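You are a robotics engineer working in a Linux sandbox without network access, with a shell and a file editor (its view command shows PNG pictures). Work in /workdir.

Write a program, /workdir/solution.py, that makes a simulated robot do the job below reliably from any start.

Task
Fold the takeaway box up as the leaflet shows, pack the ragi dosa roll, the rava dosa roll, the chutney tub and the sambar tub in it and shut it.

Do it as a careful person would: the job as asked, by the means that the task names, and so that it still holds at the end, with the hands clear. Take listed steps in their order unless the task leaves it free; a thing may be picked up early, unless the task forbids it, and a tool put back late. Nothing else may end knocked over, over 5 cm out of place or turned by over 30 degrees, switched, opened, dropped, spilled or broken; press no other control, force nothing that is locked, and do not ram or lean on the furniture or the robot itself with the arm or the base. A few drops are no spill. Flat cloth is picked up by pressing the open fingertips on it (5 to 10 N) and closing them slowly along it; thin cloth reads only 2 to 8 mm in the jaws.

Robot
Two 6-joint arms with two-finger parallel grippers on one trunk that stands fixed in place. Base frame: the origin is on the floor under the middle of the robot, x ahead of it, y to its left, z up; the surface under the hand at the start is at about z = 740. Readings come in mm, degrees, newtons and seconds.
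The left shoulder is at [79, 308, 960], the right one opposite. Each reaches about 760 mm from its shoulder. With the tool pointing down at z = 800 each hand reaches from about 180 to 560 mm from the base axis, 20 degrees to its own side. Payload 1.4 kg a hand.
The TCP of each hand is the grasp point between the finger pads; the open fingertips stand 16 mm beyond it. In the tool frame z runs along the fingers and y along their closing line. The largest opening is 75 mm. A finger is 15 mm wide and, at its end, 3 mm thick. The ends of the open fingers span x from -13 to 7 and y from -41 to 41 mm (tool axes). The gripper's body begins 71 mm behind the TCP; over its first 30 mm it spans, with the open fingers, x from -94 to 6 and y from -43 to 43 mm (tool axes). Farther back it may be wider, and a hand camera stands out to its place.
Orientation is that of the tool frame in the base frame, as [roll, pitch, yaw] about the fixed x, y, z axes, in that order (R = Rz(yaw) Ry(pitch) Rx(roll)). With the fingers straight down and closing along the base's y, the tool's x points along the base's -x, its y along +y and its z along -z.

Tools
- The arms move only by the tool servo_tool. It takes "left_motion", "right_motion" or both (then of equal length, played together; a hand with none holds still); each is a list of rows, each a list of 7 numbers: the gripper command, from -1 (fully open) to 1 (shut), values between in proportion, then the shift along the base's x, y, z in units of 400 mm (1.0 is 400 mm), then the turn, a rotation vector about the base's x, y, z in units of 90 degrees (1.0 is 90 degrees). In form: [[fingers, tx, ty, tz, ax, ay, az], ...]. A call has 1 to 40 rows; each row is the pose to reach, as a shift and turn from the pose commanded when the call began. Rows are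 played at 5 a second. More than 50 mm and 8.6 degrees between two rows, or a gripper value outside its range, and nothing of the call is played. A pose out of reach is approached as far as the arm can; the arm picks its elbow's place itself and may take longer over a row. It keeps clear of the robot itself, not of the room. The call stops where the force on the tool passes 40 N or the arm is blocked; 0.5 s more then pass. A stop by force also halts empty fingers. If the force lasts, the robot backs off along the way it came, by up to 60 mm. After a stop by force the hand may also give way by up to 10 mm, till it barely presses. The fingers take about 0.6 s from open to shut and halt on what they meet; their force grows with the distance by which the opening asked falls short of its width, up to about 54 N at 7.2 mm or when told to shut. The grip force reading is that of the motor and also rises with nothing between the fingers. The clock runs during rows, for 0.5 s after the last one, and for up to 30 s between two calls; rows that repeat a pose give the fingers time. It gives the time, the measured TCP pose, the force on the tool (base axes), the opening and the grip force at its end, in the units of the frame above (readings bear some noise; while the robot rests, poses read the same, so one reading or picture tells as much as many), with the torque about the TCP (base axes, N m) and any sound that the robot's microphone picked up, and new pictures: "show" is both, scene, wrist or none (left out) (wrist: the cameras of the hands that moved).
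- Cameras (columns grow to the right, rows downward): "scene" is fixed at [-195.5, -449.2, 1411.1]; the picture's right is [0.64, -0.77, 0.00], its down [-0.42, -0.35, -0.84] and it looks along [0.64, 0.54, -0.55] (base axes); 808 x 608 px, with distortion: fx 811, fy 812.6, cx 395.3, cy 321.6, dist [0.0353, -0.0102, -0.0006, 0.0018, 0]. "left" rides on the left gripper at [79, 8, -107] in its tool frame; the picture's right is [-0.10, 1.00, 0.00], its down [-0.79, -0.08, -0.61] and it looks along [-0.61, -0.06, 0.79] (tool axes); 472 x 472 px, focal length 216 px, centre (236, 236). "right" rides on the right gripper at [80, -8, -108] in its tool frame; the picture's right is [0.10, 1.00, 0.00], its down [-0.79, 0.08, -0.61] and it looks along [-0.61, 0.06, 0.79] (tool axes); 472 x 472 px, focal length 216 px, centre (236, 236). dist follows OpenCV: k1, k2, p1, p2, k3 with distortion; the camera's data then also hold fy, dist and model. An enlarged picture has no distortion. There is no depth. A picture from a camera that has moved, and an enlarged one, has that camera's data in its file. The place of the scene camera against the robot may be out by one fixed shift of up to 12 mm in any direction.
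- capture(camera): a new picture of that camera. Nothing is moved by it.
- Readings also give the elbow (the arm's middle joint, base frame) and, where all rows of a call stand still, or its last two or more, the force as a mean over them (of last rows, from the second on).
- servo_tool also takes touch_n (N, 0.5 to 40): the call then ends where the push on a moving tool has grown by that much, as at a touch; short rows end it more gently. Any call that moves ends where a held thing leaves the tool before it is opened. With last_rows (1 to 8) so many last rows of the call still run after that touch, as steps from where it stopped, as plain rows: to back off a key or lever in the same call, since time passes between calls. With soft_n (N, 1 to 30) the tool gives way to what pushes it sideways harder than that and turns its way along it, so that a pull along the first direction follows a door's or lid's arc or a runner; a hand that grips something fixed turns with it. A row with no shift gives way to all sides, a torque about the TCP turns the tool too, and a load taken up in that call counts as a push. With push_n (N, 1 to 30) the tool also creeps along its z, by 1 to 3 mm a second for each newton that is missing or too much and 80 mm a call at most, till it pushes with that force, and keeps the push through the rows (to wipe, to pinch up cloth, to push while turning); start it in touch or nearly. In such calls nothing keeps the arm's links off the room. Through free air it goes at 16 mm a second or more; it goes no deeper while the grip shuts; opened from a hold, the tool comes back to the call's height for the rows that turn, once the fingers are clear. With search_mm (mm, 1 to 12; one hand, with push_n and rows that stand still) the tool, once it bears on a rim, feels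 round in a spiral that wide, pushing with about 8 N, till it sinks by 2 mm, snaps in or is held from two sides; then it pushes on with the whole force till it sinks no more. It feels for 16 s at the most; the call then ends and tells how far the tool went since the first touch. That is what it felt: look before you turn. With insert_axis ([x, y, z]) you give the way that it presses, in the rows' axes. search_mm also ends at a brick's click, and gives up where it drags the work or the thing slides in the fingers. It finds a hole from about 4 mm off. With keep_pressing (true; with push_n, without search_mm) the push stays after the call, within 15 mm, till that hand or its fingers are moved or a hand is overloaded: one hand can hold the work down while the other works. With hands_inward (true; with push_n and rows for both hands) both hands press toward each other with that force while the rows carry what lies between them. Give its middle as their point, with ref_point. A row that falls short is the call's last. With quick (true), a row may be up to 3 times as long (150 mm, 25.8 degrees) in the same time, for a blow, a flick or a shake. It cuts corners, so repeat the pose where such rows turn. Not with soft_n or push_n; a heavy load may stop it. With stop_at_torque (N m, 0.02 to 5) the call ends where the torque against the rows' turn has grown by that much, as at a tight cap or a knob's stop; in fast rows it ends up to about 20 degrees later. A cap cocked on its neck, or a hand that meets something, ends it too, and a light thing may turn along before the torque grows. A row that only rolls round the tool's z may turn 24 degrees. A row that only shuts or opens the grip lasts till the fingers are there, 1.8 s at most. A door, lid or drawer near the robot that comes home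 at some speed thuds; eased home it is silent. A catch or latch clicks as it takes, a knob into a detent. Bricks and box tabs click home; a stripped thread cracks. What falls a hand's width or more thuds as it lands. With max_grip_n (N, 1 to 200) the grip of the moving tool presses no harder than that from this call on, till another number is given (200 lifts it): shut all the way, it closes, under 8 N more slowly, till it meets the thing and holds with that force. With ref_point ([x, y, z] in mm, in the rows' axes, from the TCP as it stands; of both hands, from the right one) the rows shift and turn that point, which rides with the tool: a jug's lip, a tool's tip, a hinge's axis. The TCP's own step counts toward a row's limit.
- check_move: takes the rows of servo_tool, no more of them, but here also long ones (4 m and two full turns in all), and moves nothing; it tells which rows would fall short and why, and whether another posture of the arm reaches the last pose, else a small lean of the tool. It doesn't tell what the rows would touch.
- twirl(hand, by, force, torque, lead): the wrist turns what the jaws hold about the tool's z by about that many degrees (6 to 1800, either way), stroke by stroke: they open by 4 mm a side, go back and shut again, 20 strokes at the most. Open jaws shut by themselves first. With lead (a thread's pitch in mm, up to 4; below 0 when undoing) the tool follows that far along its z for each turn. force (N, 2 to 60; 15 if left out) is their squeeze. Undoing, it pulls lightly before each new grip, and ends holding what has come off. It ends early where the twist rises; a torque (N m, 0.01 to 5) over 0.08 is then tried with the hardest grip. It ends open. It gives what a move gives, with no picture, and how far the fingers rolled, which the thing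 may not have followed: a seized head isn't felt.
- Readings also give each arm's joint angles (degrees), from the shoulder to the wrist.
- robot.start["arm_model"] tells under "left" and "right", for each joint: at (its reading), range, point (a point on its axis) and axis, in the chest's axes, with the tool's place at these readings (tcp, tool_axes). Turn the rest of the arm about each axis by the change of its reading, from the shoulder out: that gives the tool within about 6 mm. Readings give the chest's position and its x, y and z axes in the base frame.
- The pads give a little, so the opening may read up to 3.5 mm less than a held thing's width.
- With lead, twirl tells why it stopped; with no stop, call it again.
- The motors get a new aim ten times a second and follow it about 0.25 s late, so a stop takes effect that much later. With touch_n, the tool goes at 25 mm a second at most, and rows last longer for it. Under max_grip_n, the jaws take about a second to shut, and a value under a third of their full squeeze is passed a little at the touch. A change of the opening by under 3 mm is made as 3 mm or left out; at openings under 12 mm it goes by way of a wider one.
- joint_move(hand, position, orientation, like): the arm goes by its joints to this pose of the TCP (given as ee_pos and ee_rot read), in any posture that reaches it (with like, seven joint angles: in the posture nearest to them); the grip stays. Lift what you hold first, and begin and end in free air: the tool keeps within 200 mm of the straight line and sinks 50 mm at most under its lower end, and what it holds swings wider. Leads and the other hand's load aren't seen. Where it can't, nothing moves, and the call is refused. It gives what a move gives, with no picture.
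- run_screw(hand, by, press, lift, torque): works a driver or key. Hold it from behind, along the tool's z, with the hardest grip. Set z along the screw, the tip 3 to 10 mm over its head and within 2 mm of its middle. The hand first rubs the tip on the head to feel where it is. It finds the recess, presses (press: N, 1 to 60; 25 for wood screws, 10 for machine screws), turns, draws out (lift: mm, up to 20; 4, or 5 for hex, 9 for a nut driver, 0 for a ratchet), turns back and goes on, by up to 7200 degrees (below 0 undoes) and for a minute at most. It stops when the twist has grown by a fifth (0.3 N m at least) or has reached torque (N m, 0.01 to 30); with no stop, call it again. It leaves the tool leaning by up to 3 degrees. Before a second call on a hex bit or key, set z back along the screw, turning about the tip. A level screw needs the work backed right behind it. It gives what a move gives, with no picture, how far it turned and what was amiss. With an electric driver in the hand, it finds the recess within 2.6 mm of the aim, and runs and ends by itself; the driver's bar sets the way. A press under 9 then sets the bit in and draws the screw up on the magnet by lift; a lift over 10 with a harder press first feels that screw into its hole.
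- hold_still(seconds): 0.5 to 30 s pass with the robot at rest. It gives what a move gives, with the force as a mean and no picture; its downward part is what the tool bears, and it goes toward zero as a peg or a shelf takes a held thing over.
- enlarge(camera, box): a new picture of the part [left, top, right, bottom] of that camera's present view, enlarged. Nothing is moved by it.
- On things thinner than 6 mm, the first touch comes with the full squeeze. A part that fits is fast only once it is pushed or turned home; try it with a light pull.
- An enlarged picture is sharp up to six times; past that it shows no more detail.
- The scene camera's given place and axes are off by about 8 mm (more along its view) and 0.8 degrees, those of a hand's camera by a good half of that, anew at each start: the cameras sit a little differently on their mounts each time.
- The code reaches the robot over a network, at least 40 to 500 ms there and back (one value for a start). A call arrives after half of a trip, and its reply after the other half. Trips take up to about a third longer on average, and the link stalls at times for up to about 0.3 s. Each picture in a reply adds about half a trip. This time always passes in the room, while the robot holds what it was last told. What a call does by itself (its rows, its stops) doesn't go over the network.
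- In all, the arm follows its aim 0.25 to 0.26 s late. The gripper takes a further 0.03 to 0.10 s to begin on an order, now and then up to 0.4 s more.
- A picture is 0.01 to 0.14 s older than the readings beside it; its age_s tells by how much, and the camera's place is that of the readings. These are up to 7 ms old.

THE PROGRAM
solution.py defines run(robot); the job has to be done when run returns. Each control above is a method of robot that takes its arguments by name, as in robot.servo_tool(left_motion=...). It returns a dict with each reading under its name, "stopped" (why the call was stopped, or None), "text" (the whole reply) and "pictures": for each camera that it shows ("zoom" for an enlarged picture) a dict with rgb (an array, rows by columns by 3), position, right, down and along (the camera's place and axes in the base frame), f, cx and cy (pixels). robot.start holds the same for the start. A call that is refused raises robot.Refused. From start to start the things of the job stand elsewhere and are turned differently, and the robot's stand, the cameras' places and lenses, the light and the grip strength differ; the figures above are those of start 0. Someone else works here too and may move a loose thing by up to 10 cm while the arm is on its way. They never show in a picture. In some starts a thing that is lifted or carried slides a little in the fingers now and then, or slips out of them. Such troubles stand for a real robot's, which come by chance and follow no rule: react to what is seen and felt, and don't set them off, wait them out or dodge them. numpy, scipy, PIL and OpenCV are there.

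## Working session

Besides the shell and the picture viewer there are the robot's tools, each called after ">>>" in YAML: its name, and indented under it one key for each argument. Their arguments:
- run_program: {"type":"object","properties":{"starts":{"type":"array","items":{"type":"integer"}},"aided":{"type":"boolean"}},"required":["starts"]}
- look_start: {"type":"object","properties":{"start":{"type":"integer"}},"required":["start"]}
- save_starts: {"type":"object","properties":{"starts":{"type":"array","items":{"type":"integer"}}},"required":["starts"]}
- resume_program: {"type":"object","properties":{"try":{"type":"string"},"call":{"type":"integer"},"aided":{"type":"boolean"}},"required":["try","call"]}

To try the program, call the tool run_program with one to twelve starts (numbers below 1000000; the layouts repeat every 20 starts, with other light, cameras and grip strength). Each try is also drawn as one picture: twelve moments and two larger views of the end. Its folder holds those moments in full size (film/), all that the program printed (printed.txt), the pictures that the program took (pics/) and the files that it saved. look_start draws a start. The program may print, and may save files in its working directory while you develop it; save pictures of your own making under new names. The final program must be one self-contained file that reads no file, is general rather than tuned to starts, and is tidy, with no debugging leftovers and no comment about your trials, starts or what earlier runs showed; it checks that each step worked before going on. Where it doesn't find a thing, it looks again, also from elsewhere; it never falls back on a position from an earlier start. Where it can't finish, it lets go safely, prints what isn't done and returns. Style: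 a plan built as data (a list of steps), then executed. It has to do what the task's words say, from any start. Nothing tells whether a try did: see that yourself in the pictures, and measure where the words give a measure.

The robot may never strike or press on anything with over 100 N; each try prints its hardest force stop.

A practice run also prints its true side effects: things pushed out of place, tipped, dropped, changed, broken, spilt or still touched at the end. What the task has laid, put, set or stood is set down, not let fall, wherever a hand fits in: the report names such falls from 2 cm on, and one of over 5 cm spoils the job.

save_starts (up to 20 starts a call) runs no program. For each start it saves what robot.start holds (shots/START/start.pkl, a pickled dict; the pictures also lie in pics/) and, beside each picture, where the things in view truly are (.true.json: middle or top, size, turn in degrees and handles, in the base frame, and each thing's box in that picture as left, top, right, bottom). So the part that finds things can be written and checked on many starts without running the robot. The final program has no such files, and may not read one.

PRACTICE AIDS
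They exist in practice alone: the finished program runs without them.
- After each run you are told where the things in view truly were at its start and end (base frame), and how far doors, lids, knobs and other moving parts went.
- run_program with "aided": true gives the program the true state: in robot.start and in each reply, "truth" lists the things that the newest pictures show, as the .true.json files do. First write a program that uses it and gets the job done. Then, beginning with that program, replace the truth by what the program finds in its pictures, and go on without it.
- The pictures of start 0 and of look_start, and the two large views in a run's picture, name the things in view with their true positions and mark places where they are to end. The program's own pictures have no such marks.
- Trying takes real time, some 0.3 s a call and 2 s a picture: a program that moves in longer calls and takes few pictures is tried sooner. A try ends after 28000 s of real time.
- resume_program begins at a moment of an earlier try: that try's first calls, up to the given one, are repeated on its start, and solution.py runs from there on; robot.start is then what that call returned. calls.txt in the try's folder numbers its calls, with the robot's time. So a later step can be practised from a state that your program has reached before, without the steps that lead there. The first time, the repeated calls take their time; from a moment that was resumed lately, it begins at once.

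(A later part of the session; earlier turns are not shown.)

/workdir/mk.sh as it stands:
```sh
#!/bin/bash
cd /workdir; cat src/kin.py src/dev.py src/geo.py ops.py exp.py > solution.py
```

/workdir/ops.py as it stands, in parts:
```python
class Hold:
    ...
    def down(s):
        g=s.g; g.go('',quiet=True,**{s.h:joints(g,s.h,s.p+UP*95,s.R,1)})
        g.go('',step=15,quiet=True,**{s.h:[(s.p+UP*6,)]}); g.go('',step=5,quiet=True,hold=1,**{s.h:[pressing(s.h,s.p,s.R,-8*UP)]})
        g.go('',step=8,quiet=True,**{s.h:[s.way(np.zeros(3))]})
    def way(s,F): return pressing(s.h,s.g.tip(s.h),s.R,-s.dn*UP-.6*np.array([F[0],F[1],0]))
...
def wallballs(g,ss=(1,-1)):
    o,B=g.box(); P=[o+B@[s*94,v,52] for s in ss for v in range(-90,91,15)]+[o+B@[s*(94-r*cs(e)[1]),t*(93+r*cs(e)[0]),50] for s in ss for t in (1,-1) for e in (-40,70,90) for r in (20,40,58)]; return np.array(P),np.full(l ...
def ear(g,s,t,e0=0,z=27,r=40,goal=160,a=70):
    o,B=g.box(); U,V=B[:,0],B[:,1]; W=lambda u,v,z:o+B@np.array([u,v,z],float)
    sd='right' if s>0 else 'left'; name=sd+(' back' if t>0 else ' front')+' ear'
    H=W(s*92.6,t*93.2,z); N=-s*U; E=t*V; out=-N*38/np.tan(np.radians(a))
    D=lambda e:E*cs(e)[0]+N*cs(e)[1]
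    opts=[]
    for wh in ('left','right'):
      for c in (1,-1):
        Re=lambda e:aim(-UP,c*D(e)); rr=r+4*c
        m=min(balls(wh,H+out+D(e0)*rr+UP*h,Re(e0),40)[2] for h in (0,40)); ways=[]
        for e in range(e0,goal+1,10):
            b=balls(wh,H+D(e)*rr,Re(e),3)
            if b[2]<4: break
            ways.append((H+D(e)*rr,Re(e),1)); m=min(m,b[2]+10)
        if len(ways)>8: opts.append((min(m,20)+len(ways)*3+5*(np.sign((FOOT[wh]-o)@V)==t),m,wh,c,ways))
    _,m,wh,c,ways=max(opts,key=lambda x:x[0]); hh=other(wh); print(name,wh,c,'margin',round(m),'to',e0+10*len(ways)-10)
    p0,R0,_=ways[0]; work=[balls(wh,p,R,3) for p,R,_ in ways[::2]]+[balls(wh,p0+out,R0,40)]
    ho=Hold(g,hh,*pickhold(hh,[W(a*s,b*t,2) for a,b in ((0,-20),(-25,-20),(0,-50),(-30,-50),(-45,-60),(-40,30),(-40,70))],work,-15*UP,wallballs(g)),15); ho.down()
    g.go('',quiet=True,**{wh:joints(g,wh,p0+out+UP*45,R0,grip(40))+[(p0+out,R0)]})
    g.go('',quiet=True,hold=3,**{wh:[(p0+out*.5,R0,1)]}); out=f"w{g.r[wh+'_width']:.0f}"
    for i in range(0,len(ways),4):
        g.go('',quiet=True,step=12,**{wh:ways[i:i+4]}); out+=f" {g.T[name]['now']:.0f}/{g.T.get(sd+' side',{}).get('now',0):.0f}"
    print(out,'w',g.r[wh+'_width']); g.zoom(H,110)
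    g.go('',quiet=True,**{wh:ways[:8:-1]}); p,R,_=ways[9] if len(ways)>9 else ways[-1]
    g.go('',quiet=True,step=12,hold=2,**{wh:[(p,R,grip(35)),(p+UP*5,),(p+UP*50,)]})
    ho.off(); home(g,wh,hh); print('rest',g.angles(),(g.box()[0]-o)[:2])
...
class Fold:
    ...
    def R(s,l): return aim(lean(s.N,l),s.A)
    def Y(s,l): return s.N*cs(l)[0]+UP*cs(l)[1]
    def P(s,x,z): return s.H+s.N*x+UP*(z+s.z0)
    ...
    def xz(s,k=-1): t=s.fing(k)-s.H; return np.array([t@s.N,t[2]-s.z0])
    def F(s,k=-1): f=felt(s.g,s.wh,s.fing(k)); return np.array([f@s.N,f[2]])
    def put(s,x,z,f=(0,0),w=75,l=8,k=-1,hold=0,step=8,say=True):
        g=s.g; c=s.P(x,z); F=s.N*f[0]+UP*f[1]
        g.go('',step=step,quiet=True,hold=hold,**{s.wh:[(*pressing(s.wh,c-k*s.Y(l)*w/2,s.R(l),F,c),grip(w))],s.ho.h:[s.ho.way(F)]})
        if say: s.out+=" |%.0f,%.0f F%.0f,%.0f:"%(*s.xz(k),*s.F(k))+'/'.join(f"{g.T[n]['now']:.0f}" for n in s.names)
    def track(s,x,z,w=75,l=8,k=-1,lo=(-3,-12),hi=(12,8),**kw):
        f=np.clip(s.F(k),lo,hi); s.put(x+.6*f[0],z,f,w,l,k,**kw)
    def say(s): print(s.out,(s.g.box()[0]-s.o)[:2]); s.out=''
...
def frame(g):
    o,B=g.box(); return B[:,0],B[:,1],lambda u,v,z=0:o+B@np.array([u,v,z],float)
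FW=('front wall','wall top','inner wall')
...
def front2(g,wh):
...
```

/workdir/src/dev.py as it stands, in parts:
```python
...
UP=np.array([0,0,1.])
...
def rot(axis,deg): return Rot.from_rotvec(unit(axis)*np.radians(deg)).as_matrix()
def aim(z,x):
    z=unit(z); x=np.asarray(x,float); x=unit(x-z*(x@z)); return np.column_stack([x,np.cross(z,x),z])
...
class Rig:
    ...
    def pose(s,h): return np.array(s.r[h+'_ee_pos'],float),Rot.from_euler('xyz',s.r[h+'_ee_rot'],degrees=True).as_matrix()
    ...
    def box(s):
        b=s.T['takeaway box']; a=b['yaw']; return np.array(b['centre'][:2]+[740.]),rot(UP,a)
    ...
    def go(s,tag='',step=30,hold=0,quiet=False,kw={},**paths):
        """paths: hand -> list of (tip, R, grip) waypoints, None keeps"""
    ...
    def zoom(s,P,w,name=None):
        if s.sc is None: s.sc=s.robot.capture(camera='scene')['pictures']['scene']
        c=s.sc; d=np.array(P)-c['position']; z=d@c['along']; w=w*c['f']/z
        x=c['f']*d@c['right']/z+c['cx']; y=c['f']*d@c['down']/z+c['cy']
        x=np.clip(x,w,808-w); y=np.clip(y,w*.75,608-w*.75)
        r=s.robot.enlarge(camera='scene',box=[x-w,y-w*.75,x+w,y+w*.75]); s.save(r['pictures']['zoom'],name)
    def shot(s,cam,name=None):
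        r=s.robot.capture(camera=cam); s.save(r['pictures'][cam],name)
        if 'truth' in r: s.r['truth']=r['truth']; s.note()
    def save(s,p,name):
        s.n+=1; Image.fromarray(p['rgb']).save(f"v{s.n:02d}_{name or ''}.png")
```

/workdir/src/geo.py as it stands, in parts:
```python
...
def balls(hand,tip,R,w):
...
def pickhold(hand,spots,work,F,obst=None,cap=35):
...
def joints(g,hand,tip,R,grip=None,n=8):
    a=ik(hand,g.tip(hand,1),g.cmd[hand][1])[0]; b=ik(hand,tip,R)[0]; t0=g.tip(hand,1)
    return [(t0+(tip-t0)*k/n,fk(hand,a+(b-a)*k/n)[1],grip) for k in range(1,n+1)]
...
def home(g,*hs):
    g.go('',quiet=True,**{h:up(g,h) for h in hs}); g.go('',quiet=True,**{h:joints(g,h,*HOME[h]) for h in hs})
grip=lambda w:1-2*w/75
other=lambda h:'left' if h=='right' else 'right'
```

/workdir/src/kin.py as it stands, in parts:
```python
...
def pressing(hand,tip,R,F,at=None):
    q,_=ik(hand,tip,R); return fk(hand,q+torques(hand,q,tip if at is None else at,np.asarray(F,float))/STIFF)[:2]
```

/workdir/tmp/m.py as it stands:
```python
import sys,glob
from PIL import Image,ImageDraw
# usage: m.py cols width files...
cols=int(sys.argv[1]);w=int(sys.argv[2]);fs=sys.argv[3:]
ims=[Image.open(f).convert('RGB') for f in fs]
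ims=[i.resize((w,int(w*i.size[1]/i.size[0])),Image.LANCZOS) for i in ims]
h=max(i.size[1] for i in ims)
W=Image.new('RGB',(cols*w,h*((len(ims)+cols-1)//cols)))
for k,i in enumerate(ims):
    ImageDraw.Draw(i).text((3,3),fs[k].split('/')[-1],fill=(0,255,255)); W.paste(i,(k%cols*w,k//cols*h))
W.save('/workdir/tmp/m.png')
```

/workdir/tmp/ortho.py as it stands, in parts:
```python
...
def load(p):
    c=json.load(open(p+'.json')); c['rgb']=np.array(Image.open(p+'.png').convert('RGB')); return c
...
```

```bash
cd /workdir && ./mk.sh && grep -n "dn=22" solution.py | cut -c1-150
```

```text
342:    f=Fold(g,wh,W(91.6*s,v),-s*U,(sd+' side',),[W(a*s,v+b*vs,2) for a,b in ((0,30),(0,45),(-12,45),(0,60))],dn=22,obst=obst)
```

>>> resume_program:
  try: "036_start5"
  call: 49
  aided: true

```text
start 5: the program ran to its end; ended at 439 s after 137 calls; force stops 0; side effects: none; picture: runs/039_start5/film.png
truly, at the start (base frame, mm): takeaway box middle [407.0, 28.0, 741.0], turned 161.0 degrees; ragi dosa roll middle [550.0, -489.0, 756.0], turned -71.0 degrees; takeaway box inside top [406.0, 26.0, 743.0], turned 161.0 degrees; rava dosa roll middle [568.0, -547.0, 756.0], turned -74.0 degrees; chutney tub middle [325.0, 354.0, 754.0], turned 168.0 degrees; sambar tub middle [636.0, 238.0, 754.0], turned 30.0 degrees; takeaway box lid middle [328.0, -200.0, 741.0], turned to 0.0 degrees (shut 90.0, open 0.0); takeaway box lid flap middle [290.0, -308.0, 741.0], turned to 0.0 degrees (shut 90.0, open 0.0); takeaway box left lid wing middle [428.0, -239.0, 741.0], turned to 0.0 degrees (shut 90.0, open 0.0); takeaway box right lid wing middle [224.0, -168.0, 741.0], turned to 0.0 degrees (shut 90.0, open 0.0); takeaway box back wall middle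 [366.0, -89.0, 741.0], turned to -0.0 degrees (shut 90.0, open 0.0); takeaway box left back ear middle [478.0, -127.0, 742.0], turned to 0.0 degrees (shut 90.0, open 0.0); takeaway box right back ear middle [255.0, -50.0, 742.0], turned to 0.0 degrees (shut 90.0, open 0.0); takeaway box right front ear middle [335.0, 182.0, 741.0], turned to 0.0 degrees (shut 90.0, open 0.0); takeaway box left side middle [518.0, -11.0, 741.0], turned to -0.0 degrees (shut 90.0, open 0.0); takeaway box right side middle [295.0, 66.0, 741.0], turned to -0.0 degrees (shut 90.0, open 0.0)
truly, at the end (base frame, mm): takeaway box middle [388.0, 25.0, 741.0], turned 179.0 degrees; ragi dosa roll middle [550.0, -489.0, 756.0], turned -71.0 degrees; takeaway box inside top [388.0, 24.0, 743.0], turned 179.0 degrees; rava dosa roll middle [568.0, -547.0, 756.0], turned -74.0 degrees; chutney tub middle [325.0, 354.0, 754.0], turned 168.0 degrees; sambar tub middle [636.0, 238.0, 754.0], turned 30.0 degrees; takeaway box lid flap middle [384.0, -329.0, 742.0], turned to 0.0 degrees (shut 90.0, open 0.0); takeaway box right lid wing middle [277.0, -218.0, 742.0], turned to 0.0 degrees (shut 90.0, open 0.0); takeaway box lid middle [385.0, -216.0, 742.0], turned to -0.2 degrees (shut 90.0, open 0.0); takeaway box inner wall middle [390.0, 208.0, 742.0], turned to -0.0 degrees (shut 90.0, open 0.0); takeaway box wall top middle [390.0, 178.0, 742.0], turned to -0.0 degrees (shut 90.0, open 0.0); takeaway box right front ear middle [327.0, 121.0, 767.0], turned to 86.3 degrees (shut 90.0, open 0.0); takeaway box front wall middle [389.0, 149.0, 742.0], turned to 0.2 degrees (shut 90.0, open 0.0); takeaway box left lid wing middle [493.0, -221.0, 742.0], turned to 0.0 degrees (shut 90.0, open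 0.0); takeaway box left front ear middle [452.0, 123.0, 769.0], turned to 80.5 degrees (shut 90.0, open 0.0); takeaway box back wall middle [387.0, -98.0, 742.0], turned to 0.1 degrees (shut 90.0, open 0.0)
truly, parts that move: takeaway box lid turns from 90 (shut) to 0 (open) degrees: 0 at the start, -0.2 to 0 on the way, -0.2 at the end; takeaway box lid flap turns from 90 (shut) to 0 (open) degrees: 0 at the start, 0 to 0 on the way, 0 at the end; takeaway box left lid wing turns from 90 (shut) to 0 (open) degrees: 0 at the start, 0 to 0 on the way, 0 at the end; takeaway box right lid wing turns from 90 (shut) to 0 (open) degrees: 0 at the start, 0 to 0 on the way, 0 at the end; takeaway box back wall turns from 90 (shut) to 0 (open) degrees: -0 at the start, -0.3 to 0.6 on the way, 0.1 at the end; takeaway box left back ear turns from 90 (shut) to 0 (open) degrees: 0 at the start, -78.3 to 151.1 on the way, 82.7 at the end; takeaway box right back ear turns from 90 (shut) to 0 (open) degrees: 0 at the start, -42.6 to 161.8 on the way, 85.4 at the end; takeaway box right front ear turns from 90 (shut) to 0 (open) degrees: 0 at the start, -42.6 to 159.9 on the way, 86.3 at the end
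margin 55
 |-56,1 F4,-2:0 |-47,-0 F5,-3:0 |-42,-1 F12,-3:0 |-41,3 F13,3:2 |-41,10 F14,4:9 |-40,16 F14,5:17 |-35,27 F13,2:30 [0. 0.]
 |-44,1 F3,0:9 |-40,2 F12,-0:11 |-38,11 F14,2:21 |-31,23 F14,1:36 |-22,36 F9,1:55 |1,42 F6,1:82 |13,45 F4,0:99 |18,42 F4,-1:106 |27,36 F4,-2:120 [1. 0.]
 |37,33 F4,-2:134 |41,29 F5,-6:140 |44,24 F6,-15:146 |47,15 F4,-18:158 |48,13 F4,-19:161 [ 1. -1.]
rest lbe=-39 rfe=-42 rs=92 [1. 0.]
shifted [387.  27.] 178.0 rbe=-42 rfe=-42
right back ear right 1 m16 -45..67 w2 29 69 rest lfe=-39 rbe=29 rfe=-42 [ 0. -1.]
right back ear right -1 m52 32..161 w2 94 162 rest lfe=-39 rfe=-42 [ 0. -3.]
left back ear right 1 m27 -45..161 w2 13 83 149 151 rest lfe=-39 rfe=-42 [1. 0.]
right front ear left 1 m22 -45..57 w2 27 57 rest lfe=-39 rfe=17 [-1.  0.]
right front ear left -1 m60 26..161 w2 85 155 160 rest lfe=-39 rfe=86 [-1.  0.]
left front ear left 1 m34 -45..161 w2 26 96 149 rest lfe=80 rfe=86 [1. 1.]
lbe=83 lfe=80 rfe=86
lfe=80 rfe=86
```

```bash
cd /workdir && cat > exp.py <<'EOF'
def run(robot):
    g=Rig(robot); home(g,'left','right')
    front2(g,'left')
EOF
./mk.sh; tail -3 runs/039_start5/calls.txt | cut -c1-200
```

```text
184 437.0 s servo_tool
185 437.3 s capture
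186 438.1 s capture
```

>>> resume_program:
  try: "039_start5"
  call: 137
  aided: true

```text
start 5: the program ran to its end; ended at 388 s after 54 calls; force stops 2, the hardest at 58 N; side effects: dosa box is still touched; dosa box left back ear is still touched; picture: runs/040_start5/film.png
truly, at the start (base frame, mm): takeaway box middle [407.0, 28.0, 741.0], turned 161.0 degrees; ragi dosa roll middle [550.0, -489.0, 756.0], turned -71.0 degrees; takeaway box inside top [406.0, 26.0, 743.0], turned 161.0 degrees; rava dosa roll middle [568.0, -547.0, 756.0], turned -74.0 degrees; chutney tub middle [325.0, 354.0, 754.0], turned 168.0 degrees; sambar tub middle [636.0, 238.0, 754.0], turned 30.0 degrees; takeaway box lid middle [328.0, -200.0, 741.0], turned to 0.0 degrees (shut 90.0, open 0.0); takeaway box lid flap middle [290.0, -308.0, 741.0], turned to 0.0 degrees (shut 90.0, open 0.0); takeaway box left lid wing middle [428.0, -239.0, 741.0], turned to 0.0 degrees (shut 90.0, open 0.0); takeaway box right lid wing middle [224.0, -168.0, 741.0], turned to 0.0 degrees (shut 90.0, open 0.0); takeaway box back wall middle [366.0, -89.0, 741.0], turned to -0.0 degrees (shut 90.0, open 0.0); takeaway box left back ear middle [478.0, -127.0, 742.0], turned to 0.0 degrees (shut 90.0, open 0.0); takeaway box right back ear middle [255.0, -50.0, 742.0], turned to 0.0 degrees (shut 90.0, open 0.0); takeaway box right front ear middle [335.0, 182.0, 741.0], turned to 0.0 degrees (shut 90.0, open 0.0); takeaway box left side middle [518.0, -11.0, 741.0], turned to -0.0 degrees (shut 90.0, open 0.0); takeaway box right side middle [295.0, 66.0, 741.0], turned to -0.0 degrees (shut 90.0, open 0.0)
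truly, at the end (base frame, mm): takeaway box middle [322.0, -153.0, 744.0], turned 157.0 degrees; ragi dosa roll middle [550.0, -489.0, 756.0], turned -71.0 degrees; takeaway box inside top [322.0, -155.0, 746.0], turned 157.0 degrees; rava dosa roll middle [568.0, -547.0, 756.0], turned -74.0 degrees; chutney tub middle [325.0, 354.0, 754.0], turned 168.0 degrees; sambar tub middle [636.0, 238.0, 754.0], turned 30.0 degrees; takeaway box left back ear middle [343.0, -261.0, 767.0], turned to 95.9 degrees (shut 90.0, open 0.0); takeaway box back wall middle [274.0, -266.0, 741.0], turned to 2.0 degrees (shut 90.0, open 0.0); takeaway box front wall middle [371.0, -40.0, 745.0], turned to -7.8 degrees (shut 90.0, open 0.0); takeaway box left side middle [405.0, -190.0, 771.0], turned to 92.0 degrees (shut 90.0, open 0.0); takeaway box right side middle [238.0, -118.0, 771.0], turned to 90.7 degrees (shut 90.0, open 0.0); takeaway box right back ear middle [227.0, -217.0, 768.0], turned to 84.9 degrees (shut 90.0, open 0.0); takeaway box wall top middle [383.0, -13.0, 742.0], turned to 1.7 degrees (shut 90.0, open 0.0); takeaway box left front ear middle [468.0, -90.0, 775.0], turned to -39.3 degrees (shut 90.0, open 0.0); takeaway box right front ear middle [267.0, -4.0, 775.0], turned to -38.2 degrees (shut 90.0, open 0.0); takeaway box inner wall middle [394.0, 14.0, 742.0], turned to 4.9 degrees (shut 90.0, open 0.0)
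truly, parts that move: takeaway box lid turns from 90 (shut) to 0 (open) degrees: 0 at the start, -1 to 2.2 on the way, -0.2 at the end; takeaway box lid flap turns from 90 (shut) to 0 (open) degrees: 0 at the start, 0 to 0 on the way, 0 at the end; takeaway box left lid wing turns from 90 (shut) to 0 (open) degrees: 0 at the start, 0 to 0.1 on the way, 0.1 at the end; takeaway box right lid wing turns from 90 (shut) to 0 (open) degrees: 0 at the start, 0 to 0.1 on the way, 0.1 at the end; takeaway box back wall turns from 90 (shut) to 0 (open) degrees: -0 at the start, -2.2 to 12.9 on the way, 2 at the end; takeaway box left back ear turns from 90 (shut) to 0 (open) degrees: 0 at the start, -78.3 to 151.1 on the way, 95.9 at the end; takeaway box right back ear turns from 90 (shut) to 0 (open) degrees: 0 at the start, -42.6 to 161.8 on the way, 84.9 at the end; takeaway box right front ear turns from 90 (shut) to 0 (open) degrees: 0 at the start, -42.6 to 0 on the way, -38.2 at the end
margin 0
  !!  314 stopped in row 6 (right hand): the force on the tool passed its limit at 58 N (t
  !!  317 stopped in row 5 (right hand): the force on the tool passed its limit at 50 N (t
 |-130,3 F8,1:-6/2/3/-38/91/92 |-127,7 F8,7:-6/-1/-0/-38/91/92 |-120,19 F6,7:-11/-2/-1/-38/91/92 |-110,29 F6,8:-15/-2/-1/-38/91/92 |-107,36 F8,10:-14/-2/-1/-38/91/92 |-97,46 F5,11:-8/-2/-1/-38/91/92 |-86,53 F4,12:-3/-1/-1/-38/91/92 [-1. -4.]
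 |-115,1 F5,-2:-36/12/16/-38/91/92 |-103,6 F4,4:-39/11/17/-38/91/92 |-97,19 F4,8:-36/4/7/-38/91/92 |-89,32 F3,8:-30/1/5/-38/91/92 |-77,39 F3,9:-24/1/5/-38/91/92 |-63,39 F5,5:-26/1/5/-38/91/92 |-46,36 F8,2:-19/1/4/-38/91/92 |-42,33 F17,-1:-19/1/4/-38/91/92 |-9,36 F8,3:-17/1/4/-38/91/92 |3,46 F6,4:-17/1/4/-38/91/92 [-2. -7.]
 |-3,53 F1,8:-17/1/4/-38/91/92 |-1,68 F-0,8:-17/1/4/-38/91/92 |9,71 F-1,6:-17/1/4/-38/91/92 |16,67 F2,4:-17/1/4/-38/91/92 |28,60 F3,3:-17/1/4/-38/91/92 |34,52 F5,1:-17/1/4/-38/91/92 |34,42 F5,-1:-17/1/4/-38/91/92 |30,30 F3,-1:-15/1/4/-38/91/92 [-1. -6.]
 |-3,17 F9,-3:-14/1/4/-38/91/92 w33 |5,16 F3,-1:-14/0/4/-38/91/92 w25 |6,14 F1,1:-12/0/4/-38/91/92 w17 |6,13 F0,2:-12/1/4/-38/91/92 w10 |7,13 F0,3:-11/1/4/-38/91/92 w4 [-2. -8.]
 |0,11 F-7,5:-10/1/4/-38/91/92 |-24,9 F-7,5:-8/2/5/-38/91/92 [-3. -8.]
```

>>> resume_program:
  try: "039_start5"
  call: 186
  aided: true

```text
start 5: the program ran to its end; ended at 521 s after 54 calls; force stops 0; side effects: dosa box is still touched; picture: runs/041_start5/film.png
truly, at the start (base frame, mm): takeaway box middle [407.0, 28.0, 741.0], turned 161.0 degrees; ragi dosa roll middle [550.0, -489.0, 756.0], turned -71.0 degrees; takeaway box inside top [406.0, 26.0, 743.0], turned 161.0 degrees; rava dosa roll middle [568.0, -547.0, 756.0], turned -74.0 degrees; chutney tub middle [325.0, 354.0, 754.0], turned 168.0 degrees; sambar tub middle [636.0, 238.0, 754.0], turned 30.0 degrees; takeaway box lid middle [328.0, -200.0, 741.0], turned to 0.0 degrees (shut 90.0, open 0.0); takeaway box lid flap middle [290.0, -308.0, 741.0], turned to 0.0 degrees (shut 90.0, open 0.0); takeaway box left lid wing middle [428.0, -239.0, 741.0], turned to 0.0 degrees (shut 90.0, open 0.0); takeaway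 box right lid wing middle [224.0, -168.0, 741.0], turned to 0.0 degrees (shut 90.0, open 0.0); takeaway box back wall middle [366.0, -89.0, 741.0], turned to -0.0 degrees (shut 90.0, open 0.0); takeaway box left back ear middle [478.0, -127.0, 742.0], turned to 0.0 degrees (shut 90.0, open 0.0); takeaway box right back ear middle [255.0, -50.0, 742.0], turned to 0.0 degrees (shut 90.0, open 0.0); takeaway box right front ear middle [335.0, 182.0, 741.0], turned to 0.0 degrees (shut 90.0, open 0.0); takeaway box left side middle [518.0, -11.0, 741.0], turned to -0.0 degrees (shut 90.0, open 0.0); takeaway box right side middle [295.0, 66.0, 741.0], turned to -0.0 degrees (shut 90.0, open 0.0)
truly, at the end (base frame, mm): takeaway box middle [388.0, 28.0, 741.0], turned 179.0 degrees; ragi dosa roll middle [550.0, -489.0, 756.0], turned -71.0 degrees; takeaway box inside top [388.0, 26.0, 743.0], turned 179.0 degrees; rava dosa roll middle [568.0, -547.0, 756.0], turned -74.0 degrees; chutney tub middle [325.0, 354.0, 754.0], turned 168.0 degrees; sambar tub middle [636.0, 238.0, 754.0], turned 30.0 degrees; takeaway box front wall middle [390.0, 151.0, 742.0], turned to 0.1 degrees (shut 90.0, open 0.0); takeaway box left front ear middle [453.0, 125.0, 769.0], turned to 80.4 degrees (shut 90.0, open 0.0); takeaway box right front ear middle [328.0, 123.0, 767.0], turned to 86.2 degrees (shut 90.0, open 0.0); takeaway box wall top middle [390.0, 181.0, 742.0], turned to 1.4 degrees (shut 90.0, open 0.0); takeaway box right back ear middle [325.0, -67.0, 767.0], turned to 85.3 degrees (shut 90.0, open 0.0); takeaway box back wall middle [387.0, -96.0, 741.0], turned to 0.1 degrees (shut 90.0, open 0.0); takeaway box left back ear middle [450.0, -70.0, 769.0], turned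 to 82.7 degrees (shut 90.0, open 0.0); takeaway box right side middle [297.0, 29.0, 768.0], turned to 91.2 degrees (shut 90.0, open 0.0); takeaway box inner wall middle [390.0, 210.0, 742.0], turned to -1.5 degrees (shut 90.0, open 0.0); takeaway box left side middle [481.0, 27.0, 768.0], turned to 88.2 degrees (shut 90.0, open 0.0)
truly, parts that move: takeaway box lid turns from 90 (shut) to 0 (open) degrees: 0 at the start, -0.2 to 0 on the way, -0.1 at the end; takeaway box lid flap turns from 90 (shut) to 0 (open) degrees: 0 at the start, 0 to 0 on the way, 0 at the end; takeaway box left lid wing turns from 90 (shut) to 0 (open) degrees: 0 at the start, 0 to 0 on the way, 0 at the end; takeaway box right lid wing turns from 90 (shut) to 0 (open) degrees: 0 at the start, 0 to 0 on the way, 0 at the end; takeaway box back wall turns from 90 (shut) to 0 (open) degrees: -0 at the start, -0 to 0.2 on the way, 0.1 at the end; takeaway box left back ear turns from 90 (shut) to 0 (open) degrees: 0 at the start, 0 to 93.3 on the way, 82.7 at the end; takeaway box right back ear turns from 90 (shut) to 0 (open) degrees: 0 at the start, 0 to 85.5 on the way, 85.3 at the end; takeaway box right front ear turns from 90 (shut) to 0 (open) degrees: 0 at the start, -42.4 to 159.9 on the way, 86.2 at the end
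margin 92
 |-106,5 F8,0:2/0/-0/86/91/88 |-106,12 F8,3:4/2/2/86/91/88 |-104,25 F8,2:7/6/5/86/91/88 |-99,37 F8,0:10/10/10/86/91/88 |-94,47 F8,-1:12/14/13/86/91/88 |-70,58 F1,1:0/1/-2/86/91/88 |-41,69 F0,-1:0/1/-2/86/91/88 [0. 0.]
 |-107,4 F0,-0:0/1/-2/86/91/88 |-91,18 F-0,0:0/1/-2/86/91/88 |-86,31 F-1,1:0/1/-2/86/91/88 |-77,46 F0,0:0/1/-2/86/91/88 |-65,53 F0,-0:0/1/-2/86/91/88 |-50,50 F0,-1:0/1/-2/86/91/88 |-33,44 F0,-2:0/1/-2/86/91/88 |-17,44 F0,-1:0/1/-2/86/91/88 |-3,47 F-0,0:0/1/-2/86/91/88 |7,52 F-1,2:0/1/-2/86/91/88 [0. 1.]
 |-1,65 F-2,2:0/1/-2/86/91/88 |7,84 F-1,1:0/1/-2/86/91/88 |17,87 F1,-2:0/1/-2/86/91/88 |25,76 F1,-2:0/1/-2/86/91/88 |34,68 F0,-1:0/1/-2/86/91/88 |37,58 F1,-2:0/1/-2/86/91/88 |37,45 F0,-1:0/1/-2/86/91/88 |31,35 F0,-1:0/1/-2/86/91/88 [0. 1.]
 |24,28 F1,-1:0/1/-2/86/91/88 w33 |29,27 F0,-2:0/1/-2/86/91/88 w25 |33,26 F-0,-2:0/1/-2/86/91/88 w17 |33,26 F0,-2:0/1/-2/86/91/88 w10 |32,25 F-0,1:0/1/-2/86/91/88 w4 [0. 1.]
 |0,22 F-0,-0:0/1/-2/86/91/88 |-25,22 F-0,-1:0/1/-2/86/91/88 [0. 2.]
```

```bash
cd /workdir
cat >> ops.py <<'EOF'
def tilt(g,h,s,v,dz=18,sgn=1):
    o,B=g.box(); p=o+B@[s*91.6,v,32]
    R0=max((aim(-UP,c*B[:,1]) for c in (1,-1)),key=lambda R:min(balls(h,p+UP*z,R,30)[2] for z in (0,40)))
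    g.go('',quiet=True,**{h:joints(g,h,p+UP*50,R0,grip(40))+[(p,)]}); g.go('',quiet=True,hold=3,**{h:[(p,R0,1)]})
    R1=rot(B[:,0],-2.5*sgn)@R0
    g.go('lift',step=8,hold=1,**{h:[(p+UP*dz,R1)]})
    def back():
        g.go('',quiet=True,step=10,hold=1,**{h:[(p+UP*dz*.6,R1),(None,None,grip(30)),(p+UP*dz,),(p+UP*70,)]})
    return back
class Fold2(Fold):
    def __init__(s,g,wh,H,N,names,poses):
        s.g,s.wh,s.H,s.N,s.names=g,wh,H,N,names; A=np.cross(N,UP); s.z0=0; s.out=''; s.ho=None; s.o=g.box()[0]
        def work(c):
            s.A=c*A; return [balls(wh,*pressing(wh,s.P(x,z)+s.Y(l)*w/2,s.R(l),N*f),w) for x,z,l,w,f in poses]
        c=max((1,-1),key=lambda c:min(b[2] for b in work(c))); s.wk=work(c); print('margin',round(min(b[2] for b in s.wk)))
    def hold(s,spots,dn,obst):
        s.ho=Hold(s.g,other(s.wh),*pickhold(other(s.wh),spots,s.wk,-dn*UP-s.N*6,obst),dn); s.ho.down()
    def put(s,x,z,f=(0,0),w=75,l=8,k=-1,hold=0,step=8,say=True):
        g=s.g; c=s.P(x,z); F=s.N*f[0]+UP*f[1]
        g.go('',step=step,quiet=True,hold=hold,**{s.wh:[(*pressing(s.wh,c-k*s.Y(l)*w/2,s.R(l),F,c),grip(w))]},**({s.ho.h:[s.ho.way(F)]} if s.ho else {}))
        if say: s.out+=" |%.0f,%.0f F%.0f,%.0f:"%(*s.xz(k),*s.F(k))+'/'.join(f"{g.T[n]['now']:.0f}" for n in s.names)
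def front3(g,wh):
    U,V,W=frame(g); f=Fold2(g,wh,W(0,-96.5),V,FW+('right front ear','right side','left side'),((-130,5,50,0,0),(-60,30,50,0,5),(0,45,35,0,9),(0,40,35,75,0),(0,22,0,20,0)))
    g.go('',quiet=True,**{wh:joints(g,wh,f.P(-135,60),f.R(50),1)}); f.put(-135,15,w=0,l=50,step=15,say=False); f.put(-135,-3,w=0,l=50,hold=1); f.z0=f.xz()[1]-2
    f.put(-130,4,w=0,l=50,say=False)
    back=tilt(g,other(wh),1,-30,22); print(g.T['inner wall']['centre'],g.T['front wall']['centre'])
    f.put(-100,4,w=0,l=50); f.put(-92,10,w=0,l=50); f.put(-85,18,w=0,l=50); back(); f.say()
    f.hold([W(a,b,2) for a,b in ((0,20),(0,35),(0,50))],18,wallballs(g))
    for x,z,l in ((-74,22,50),(-60,22,50),(-46,24,50),(-38,29,47),(-28,36,43),(-17,41,38),(-8,45,35),(-3,48,35)): f.track(x,z,0,l,lo=(2,-2),hi=(9,6))
    f.say(); g.shot('right')
    for x,z,w,l in ((-4,64,0,35),(5,82,20,35),(15,83,52,35),(25,78,52,35),(33,68,52,33),(37,57,52,30),(36,45,50,26),(31,35,43,21)): f.track(x,z,w,l,1,lo=(0,-9),hi=(4,1))
    f.say(); g.zoom(f.P(0,40),110); g.shot('right')
    for xi,zi,zo in ((29,34,22),(23,27,22),(16,22.5,22),(8,22,22),(2,22,22)):
        w=np.hypot(xi+1.5,zi-zo); l=np.degrees(np.arctan2(zi-zo,xi+1.5))
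        f.put(3,zo,(9,-3 if w>25 else 0),w,l,hold=1); f.out+=f" w{g.r[wh+'_width']:.0f}"
    f.say(); g.zoom(f.P(0,40),110); g.shot('right')
    f.put(-1.5,22,w=9,l=0); f.put(-26,22,w=65,l=0); f.say(); g.shot('right')
EOF
sed -i 's/front2/front3/' exp.py; ./mk.sh
```

```text
(no output)
```

>>> resume_program:
  try: "039_start5"
  call: 186
  aided: true

```text
start 5: the program ran to its end; ended at 514 s after 47 calls; force stops 0; side effects: dosa box is still touched; dosa box inner is still touched; picture: runs/042_start5/film.png
truly, at the start (base frame, mm): takeaway box middle [407.0, 28.0, 741.0], turned 161.0 degrees; ragi dosa roll middle [550.0, -489.0, 756.0], turned -71.0 degrees; takeaway box inside top [406.0, 26.0, 743.0], turned 161.0 degrees; rava dosa roll middle [568.0, -547.0, 756.0], turned -74.0 degrees; chutney tub middle [325.0, 354.0, 754.0], turned 168.0 degrees; sambar tub middle [636.0, 238.0, 754.0], turned 30.0 degrees; takeaway box lid middle [328.0, -200.0, 741.0], turned to 0.0 degrees (shut 90.0, open 0.0); takeaway box lid flap middle [290.0, -308.0, 741.0], turned to 0.0 degrees (shut 90.0, open 0.0); takeaway box left lid wing middle [428.0, -239.0, 741.0], turned to 0.0 degrees (shut 90.0, open 0.0); takeaway box right lid wing middle [224.0, -168.0, 741.0], turned to 0.0 degrees (shut 90.0, open 0.0); takeaway box back wall middle [366.0, -89.0, 741.0], turned to -0.0 degrees (shut 90.0, open 0.0); takeaway box left back ear middle [478.0, -127.0, 742.0], turned to 0.0 degrees (shut 90.0, open 0.0); takeaway box right back ear middle [255.0, -50.0, 742.0], turned to 0.0 degrees (shut 90.0, open 0.0); takeaway box right front ear middle [335.0, 182.0, 741.0], turned to 0.0 degrees (shut 90.0, open 0.0); takeaway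 box left side middle [518.0, -11.0, 741.0], turned to -0.0 degrees (shut 90.0, open 0.0); takeaway box right side middle [295.0, 66.0, 741.0], turned to -0.0 degrees (shut 90.0, open 0.0)
truly, at the end (base frame, mm): takeaway box middle [389.0, 14.0, 741.0], turned 179.0 degrees; ragi dosa roll middle [550.0, -489.0, 756.0], turned -71.0 degrees; takeaway box inside top [389.0, 13.0, 743.0], turned 179.0 degrees; rava dosa roll middle [568.0, -547.0, 756.0], turned -74.0 degrees; chutney tub middle [325.0, 354.0, 754.0], turned 168.0 degrees; sambar tub middle [636.0, 238.0, 754.0], turned 30.0 degrees; takeaway box front wall middle [390.0, 112.0, 768.0], turned to 87.8 degrees (shut 90.0, open 0.0); takeaway box wall top middle [390.0, 110.0, 795.0], turned to 86.7 degrees (shut 90.0, open 0.0); takeaway box inner wall middle [390.0, 90.0, 775.0], turned to 57.5 degrees (shut 90.0, open 0.0); takeaway box left front ear middle [452.0, 107.0, 768.0], turned to 89.5 degrees (shut 90.0, open 0.0); takeaway box right front ear middle [328.0, 109.0, 768.0], turned to 89.5 degrees (shut 90.0, open 0.0); takeaway box right side middle [297.0, 16.0, 768.0], turned to 90.2 degrees (shut 90.0, open 0.0); takeaway box right back ear middle [325.0, -80.0, 768.0], turned to 85.3 degrees (shut 90.0, open 0.0); takeaway box left side middle [480.0, 13.0, 768.0], turned to 89.9 degrees (shut 90.0, open 0.0); takeaway box left back ear middle [450.0, -83.0, 768.0], turned to 82.5 degrees (shut 90.0, open 0.0); takeaway box back wall middle [387.0, -109.0, 741.0], turned to 0.1 degrees (shut 90.0, open 0.0)
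truly, parts that move: takeaway box lid turns from 90 (shut) to 0 (open) degrees: 0 at the start, -0.2 to 0 on the way, -0.2 at the end; takeaway box lid flap turns from 90 (shut) to 0 (open) degrees: 0 at the start, 0 to 0 on the way, 0 at the end; takeaway box left lid wing turns from 90 (shut) to 0 (open) degrees: 0 at the start, 0 to 0 on the way, 0 at the end; takeaway box right lid wing turns from 90 (shut) to 0 (open) degrees: 0 at the start, 0 to 0 on the way, 0 at the end; takeaway box back wall turns from 90 (shut) to 0 (open) degrees: -0 at the start, -1.2 to 2.4 on the way, 0.1 at the end; takeaway box left back ear turns from 90 (shut) to 0 (open) degrees: 0 at the start, 0 to 82.7 on the way, 82.5 at the end; takeaway box right back ear turns from 90 (shut) to 0 (open) degrees: 0 at the start, 0 to 85.4 on the way, 85.3 at the end; takeaway box right front ear turns from 90 (shut) to 0 (open) degrees: 0 at the start, 0 to 97 on the way, 89.5 at the end
margin 72
lift t=457 r:[296.2  55.8 791.3] e[-0.8 -0.8 -2.7] F[ 1.  3. -2.] w2 box[393  28 755],-179,3 lbe=83 lfe=80 ls=88 rbe=85 rfe=86 rs=87
[391.0, 210.0, 761.0] [392.0, 151.0, 759.0]
 |-135,-1 F1,-2:0/-0/-0/86/91/88 |-100,4 F0,-0:0/-0/-0/86/87/88 |-93,8 F0,1:3/1/1/86/87/88 |-87,16 F1,0:6/3/3/86/87/88 [  2. -11.]
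 |-74,22 F4,-0:12/10/9/86/87/88 |-56,24 F4,-1:12/24/14/86/87/88 |-48,22 F8,-3:12/28/15/86/87/88 |-35,27 F8,-1:28/23/11/86/87/88 |-17,39 F4,0:52/12/6/86/87/85 |-14,42 F3,-0:56/12/6/86/87/85 |-7,44 F3,1:65/11/6/87/87/84 |-2,47 F2,2:71/11/6/88/87/84 [  1. -12.]
 |-4,62 F1,3:73/11/6/88/87/84 |5,81 F1,2:80/13/6/88/87/84 |17,85 F2,-1:87/15/7/89/87/84 |27,79 F2,-2:90/22/11/90/87/84 |36,72 F4,-6:91/43/16/95/87/84 |42,60 F3,-7:91/73/16/97/87/86 |45,52 F2,-10:91/76/28/96/88/88 |41,38 F-2,-7:89/98/34/91/90/90 [  1. -12.]
  !!  503 stopped in row 3 (left hand): the held thing left the tool; the commanded pose i
 |15,26 F4,-2:89/97/35/90/90/90 w33 |13,25 F0,0:90/97/52/90/90/90 w26 |16,27 F5,-6:89/97/63/90/90/90 w19 |16,27 F4,-6:89/96/64/90/90/90 w19 |15,27 F3,-6:89/94/67/90/90/90 w18 [  1. -11.]
 |10,26 F-5,-5:89/91/72/90/90/90 |-18,22 F-2,-1:88/87/58/90/90/90 [  1. -11.]
```

```bash
cd /workdir && ls runs/042_start5/ && python3 tmp/m.py 3 520 runs/042_start5/v0[2-6]*.png
```

```text
calls.txt
film
film.png
log.pkl
pics
printed.txt
solution.py
v01_.png
v02_.png
v03_.png
v04_.png
v05_.png
v06_.png
```

View /workdir/tmp/m.png

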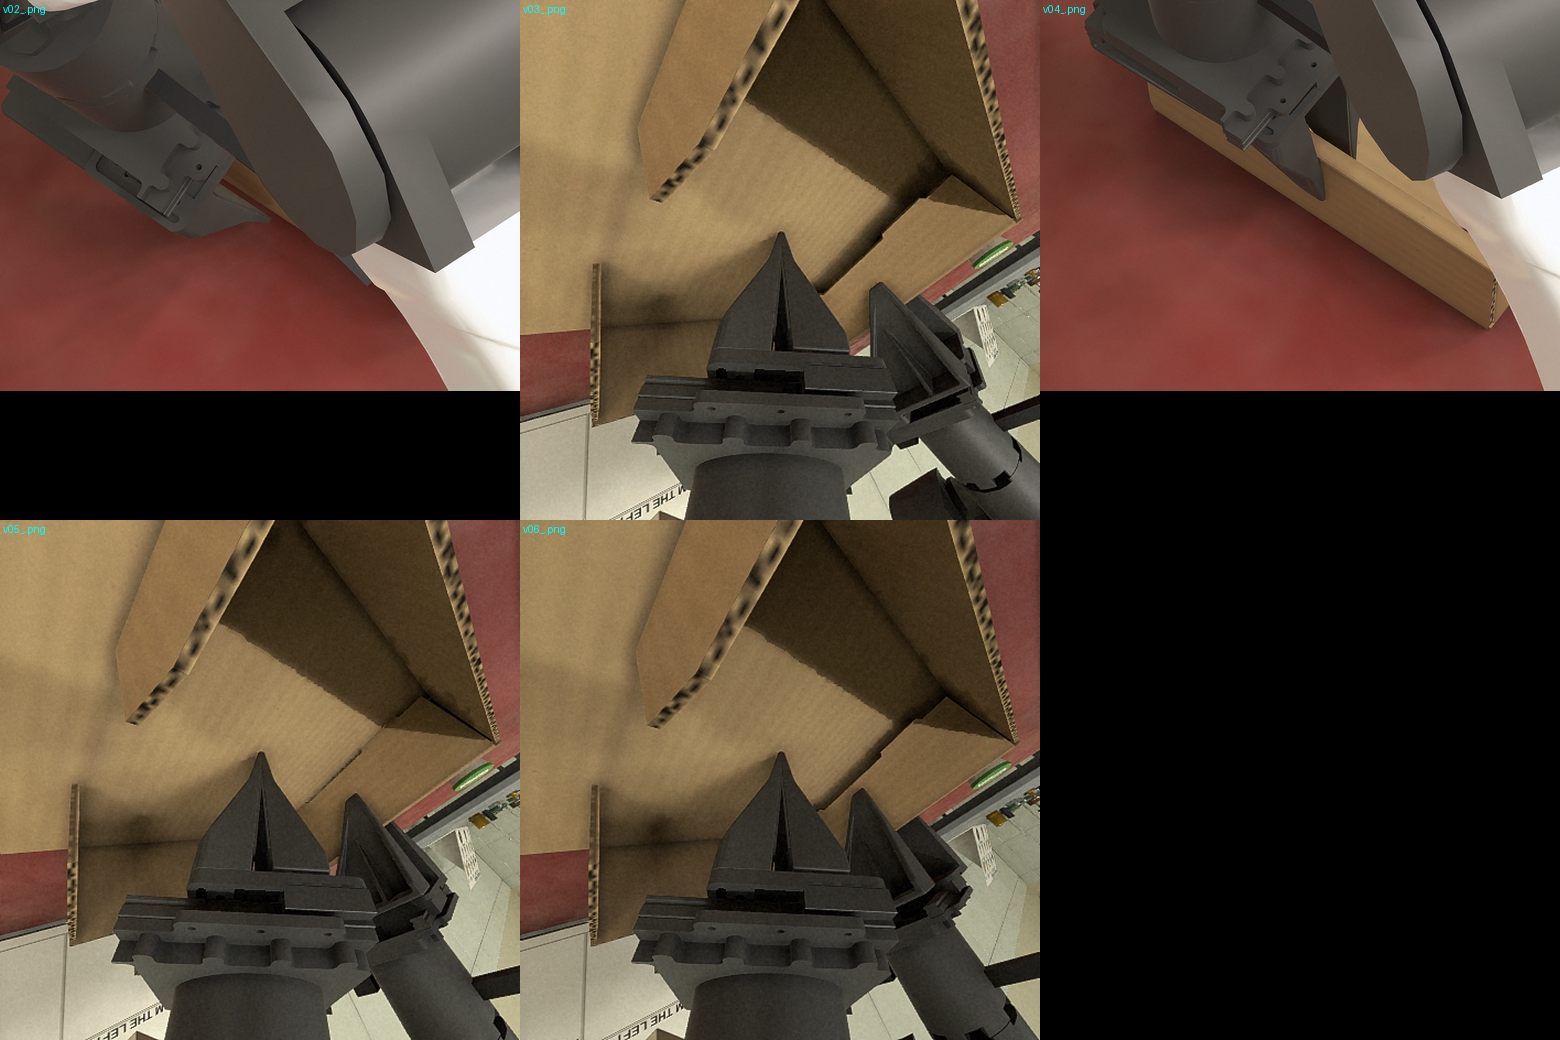

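```bash
cd /workdir && python3 -c "
import pickle,numpy as np
L=pickle.load(open('runs/042_start5/log.pkl','rb'))
for tag,cmd,r in L[-9:]:
    T={t['name'].replace('takeaway box ',''):t for t in r['truth']}
    print(r['t'],r['left_width'],r['left_finger_force'],[ (T[n]['now'],T[n]['centre']) for n in ('front wall','wall top','inner wall') if n in T])
print(T['inner wall']); print(T['wall top']); print(T['front wall'])
from PIL import Image
a=[Image.open('runs/042_start5/v0%d_.png'%i).crop((250,130,470,320)).resize((770,665),Image.LANCZOS) for i in (5,6)]
m=Image.new('RGB',(1540,665)); m.paste(a[0],(0,0)); m.paste(a[1],(770,0)); m.save('tmp/m.png')
"
```

```text
496.0 49.0 1.0 [(90.7, [390.0, 110.0, 768.0]), (76.2, [390.0, 106.0, 795.0]), (27.9, [390.0, 77.0, 789.0])]
497.3 43.5 2.3 [(89.2, [390.0, 110.0, 768.0]), (97.5, [390.0, 107.0, 794.0]), (33.8, [390.0, 84.0, 777.0])]
501.6 33.3 4.3 [(89.4, [390.0, 110.0, 768.0]), (96.7, [390.0, 107.0, 794.0]), (34.7, [390.0, 84.0, 777.0])]
503.3 26.2 2.2 [(89.5, [390.0, 112.0, 768.0]), (96.7, [390.0, 108.0, 794.0]), (51.6, [390.0, 91.0, 772.0])]
505.1 19.2 18.6 [(88.9, [390.0, 111.0, 768.0]), (96.9, [390.0, 108.0, 794.0]), (63.0, [390.0, 96.0, 769.0])]
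506.4 18.6 57.5 [(88.9, [390.0, 111.0, 768.0]), (96.4, [390.0, 108.0, 794.0]), (63.7, [390.0, 96.0, 769.0])]
507.8 18.2 58.1 [(88.9, [390.0, 111.0, 768.0]), (94.1, [390.0, 108.0, 794.0]), (66.9, [390.0, 96.0, 770.0])]
511.2 17.6 54.3 [(88.8, [390.0, 112.0, 768.0]), (90.7, [390.0, 108.0, 795.0]), (71.8, [390.0, 97.0, 770.0])]
512.8 64.3 0.7 [(87.8, [390.0, 112.0, 768.0]), (86.7, [390.0, 110.0, 795.0]), (57.5, [390.0, 90.0, 775.0])]
{'name': 'takeaway box inner wall', 'centre': [390.0, 90.0, 775.0], 'handles': [[390.0, 79.0, 760.0]], 'moves': 'turns', 'axis': [1.0, -0.01, 0.0], 'pivot': [390.0, 106.0, 795.0], 'now': 57.5, 'shut_open': [90.0, 0.0]}
{'name': 'takeaway box wall top', 'centre': [390.0, 110.0, 795.0], 'moves': 'turns', 'axis': [1.0, -0.01, 0.0], 'pivot': [390.0, 113.0, 794.0], 'now': 86.7, 'shut_open': [90.0, 0.0]}
{'name': 'takeaway box front wall', 'centre': [390.0, 112.0, 768.0], 'moves': 'turns', 'axis': [1.0, -0.01, 0.0], 'pivot': [390.0, 111.0, 741.0], 'now': 87.8, 'shut_open': [90.0, 0.0]}
```

View /workdir/tmp/m.png

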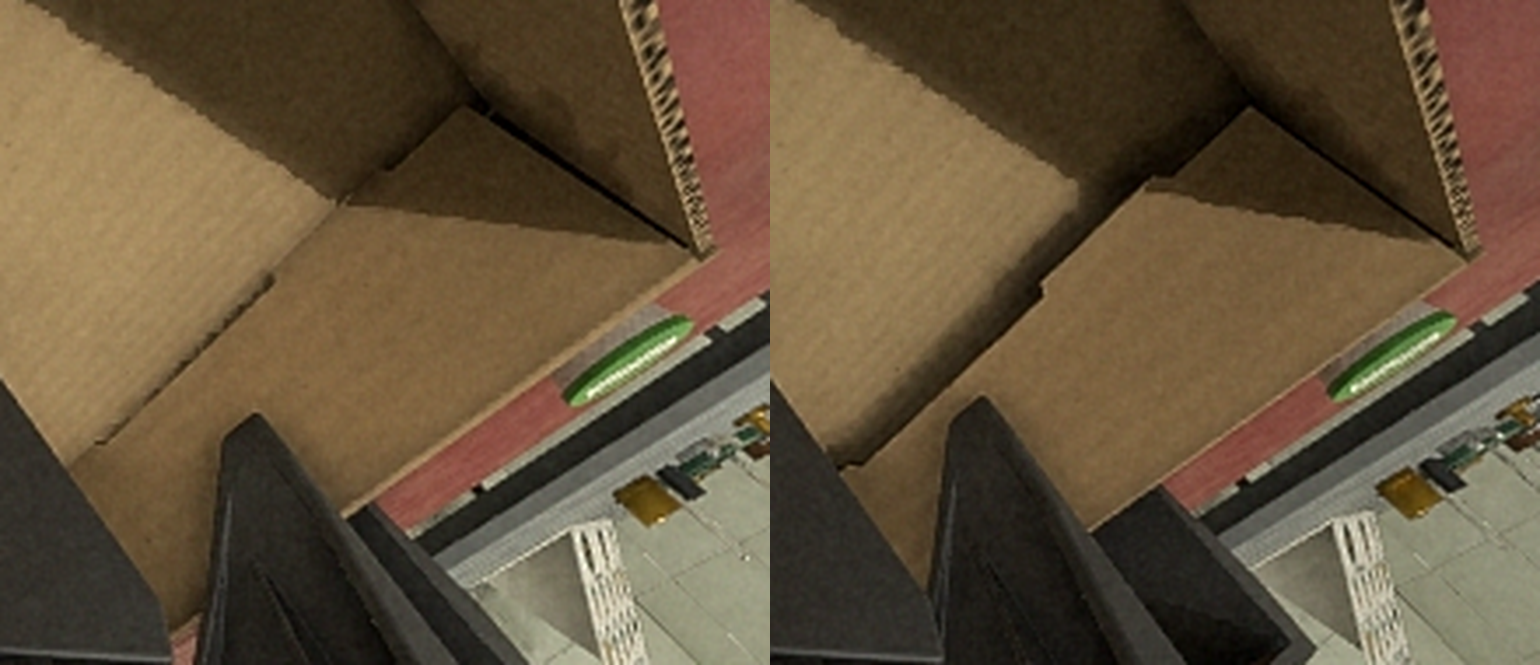

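```bash
cd /workdir && tail -1 runs/042_start5/calls.txt
cat > exp.py <<'EOF'
def run(robot):
    g=Rig(robot); wh='left'
    U,V,W=frame(g); f=Fold2(g,wh,W(0,-96.5),V,FW,((0,22,0,20,0),)); f.A=f.A*np.sign(g.pose(wh)[1][:,0]@f.A)
    f.put(-12,22,w=62,l=0); f.put(-12,7,w=62,l=0,hold=1)
    for w in (45,35,28,22,16,10,0): f.put(-2,7,w=w,l=0,hold=2); f.out+=f" w{g.r[wh+'_width']:.0f} g{g.r[wh+'_finger_force']:.0f}"
    f.say(); g.shot('right')
    f.put(-10,7,w=35,l=0,hold=2); f.put(-10,80,w=35,l=0); f.say(); g.shot('right')
EOF
./mk.sh
```

```text
233 513.2 s capture
```

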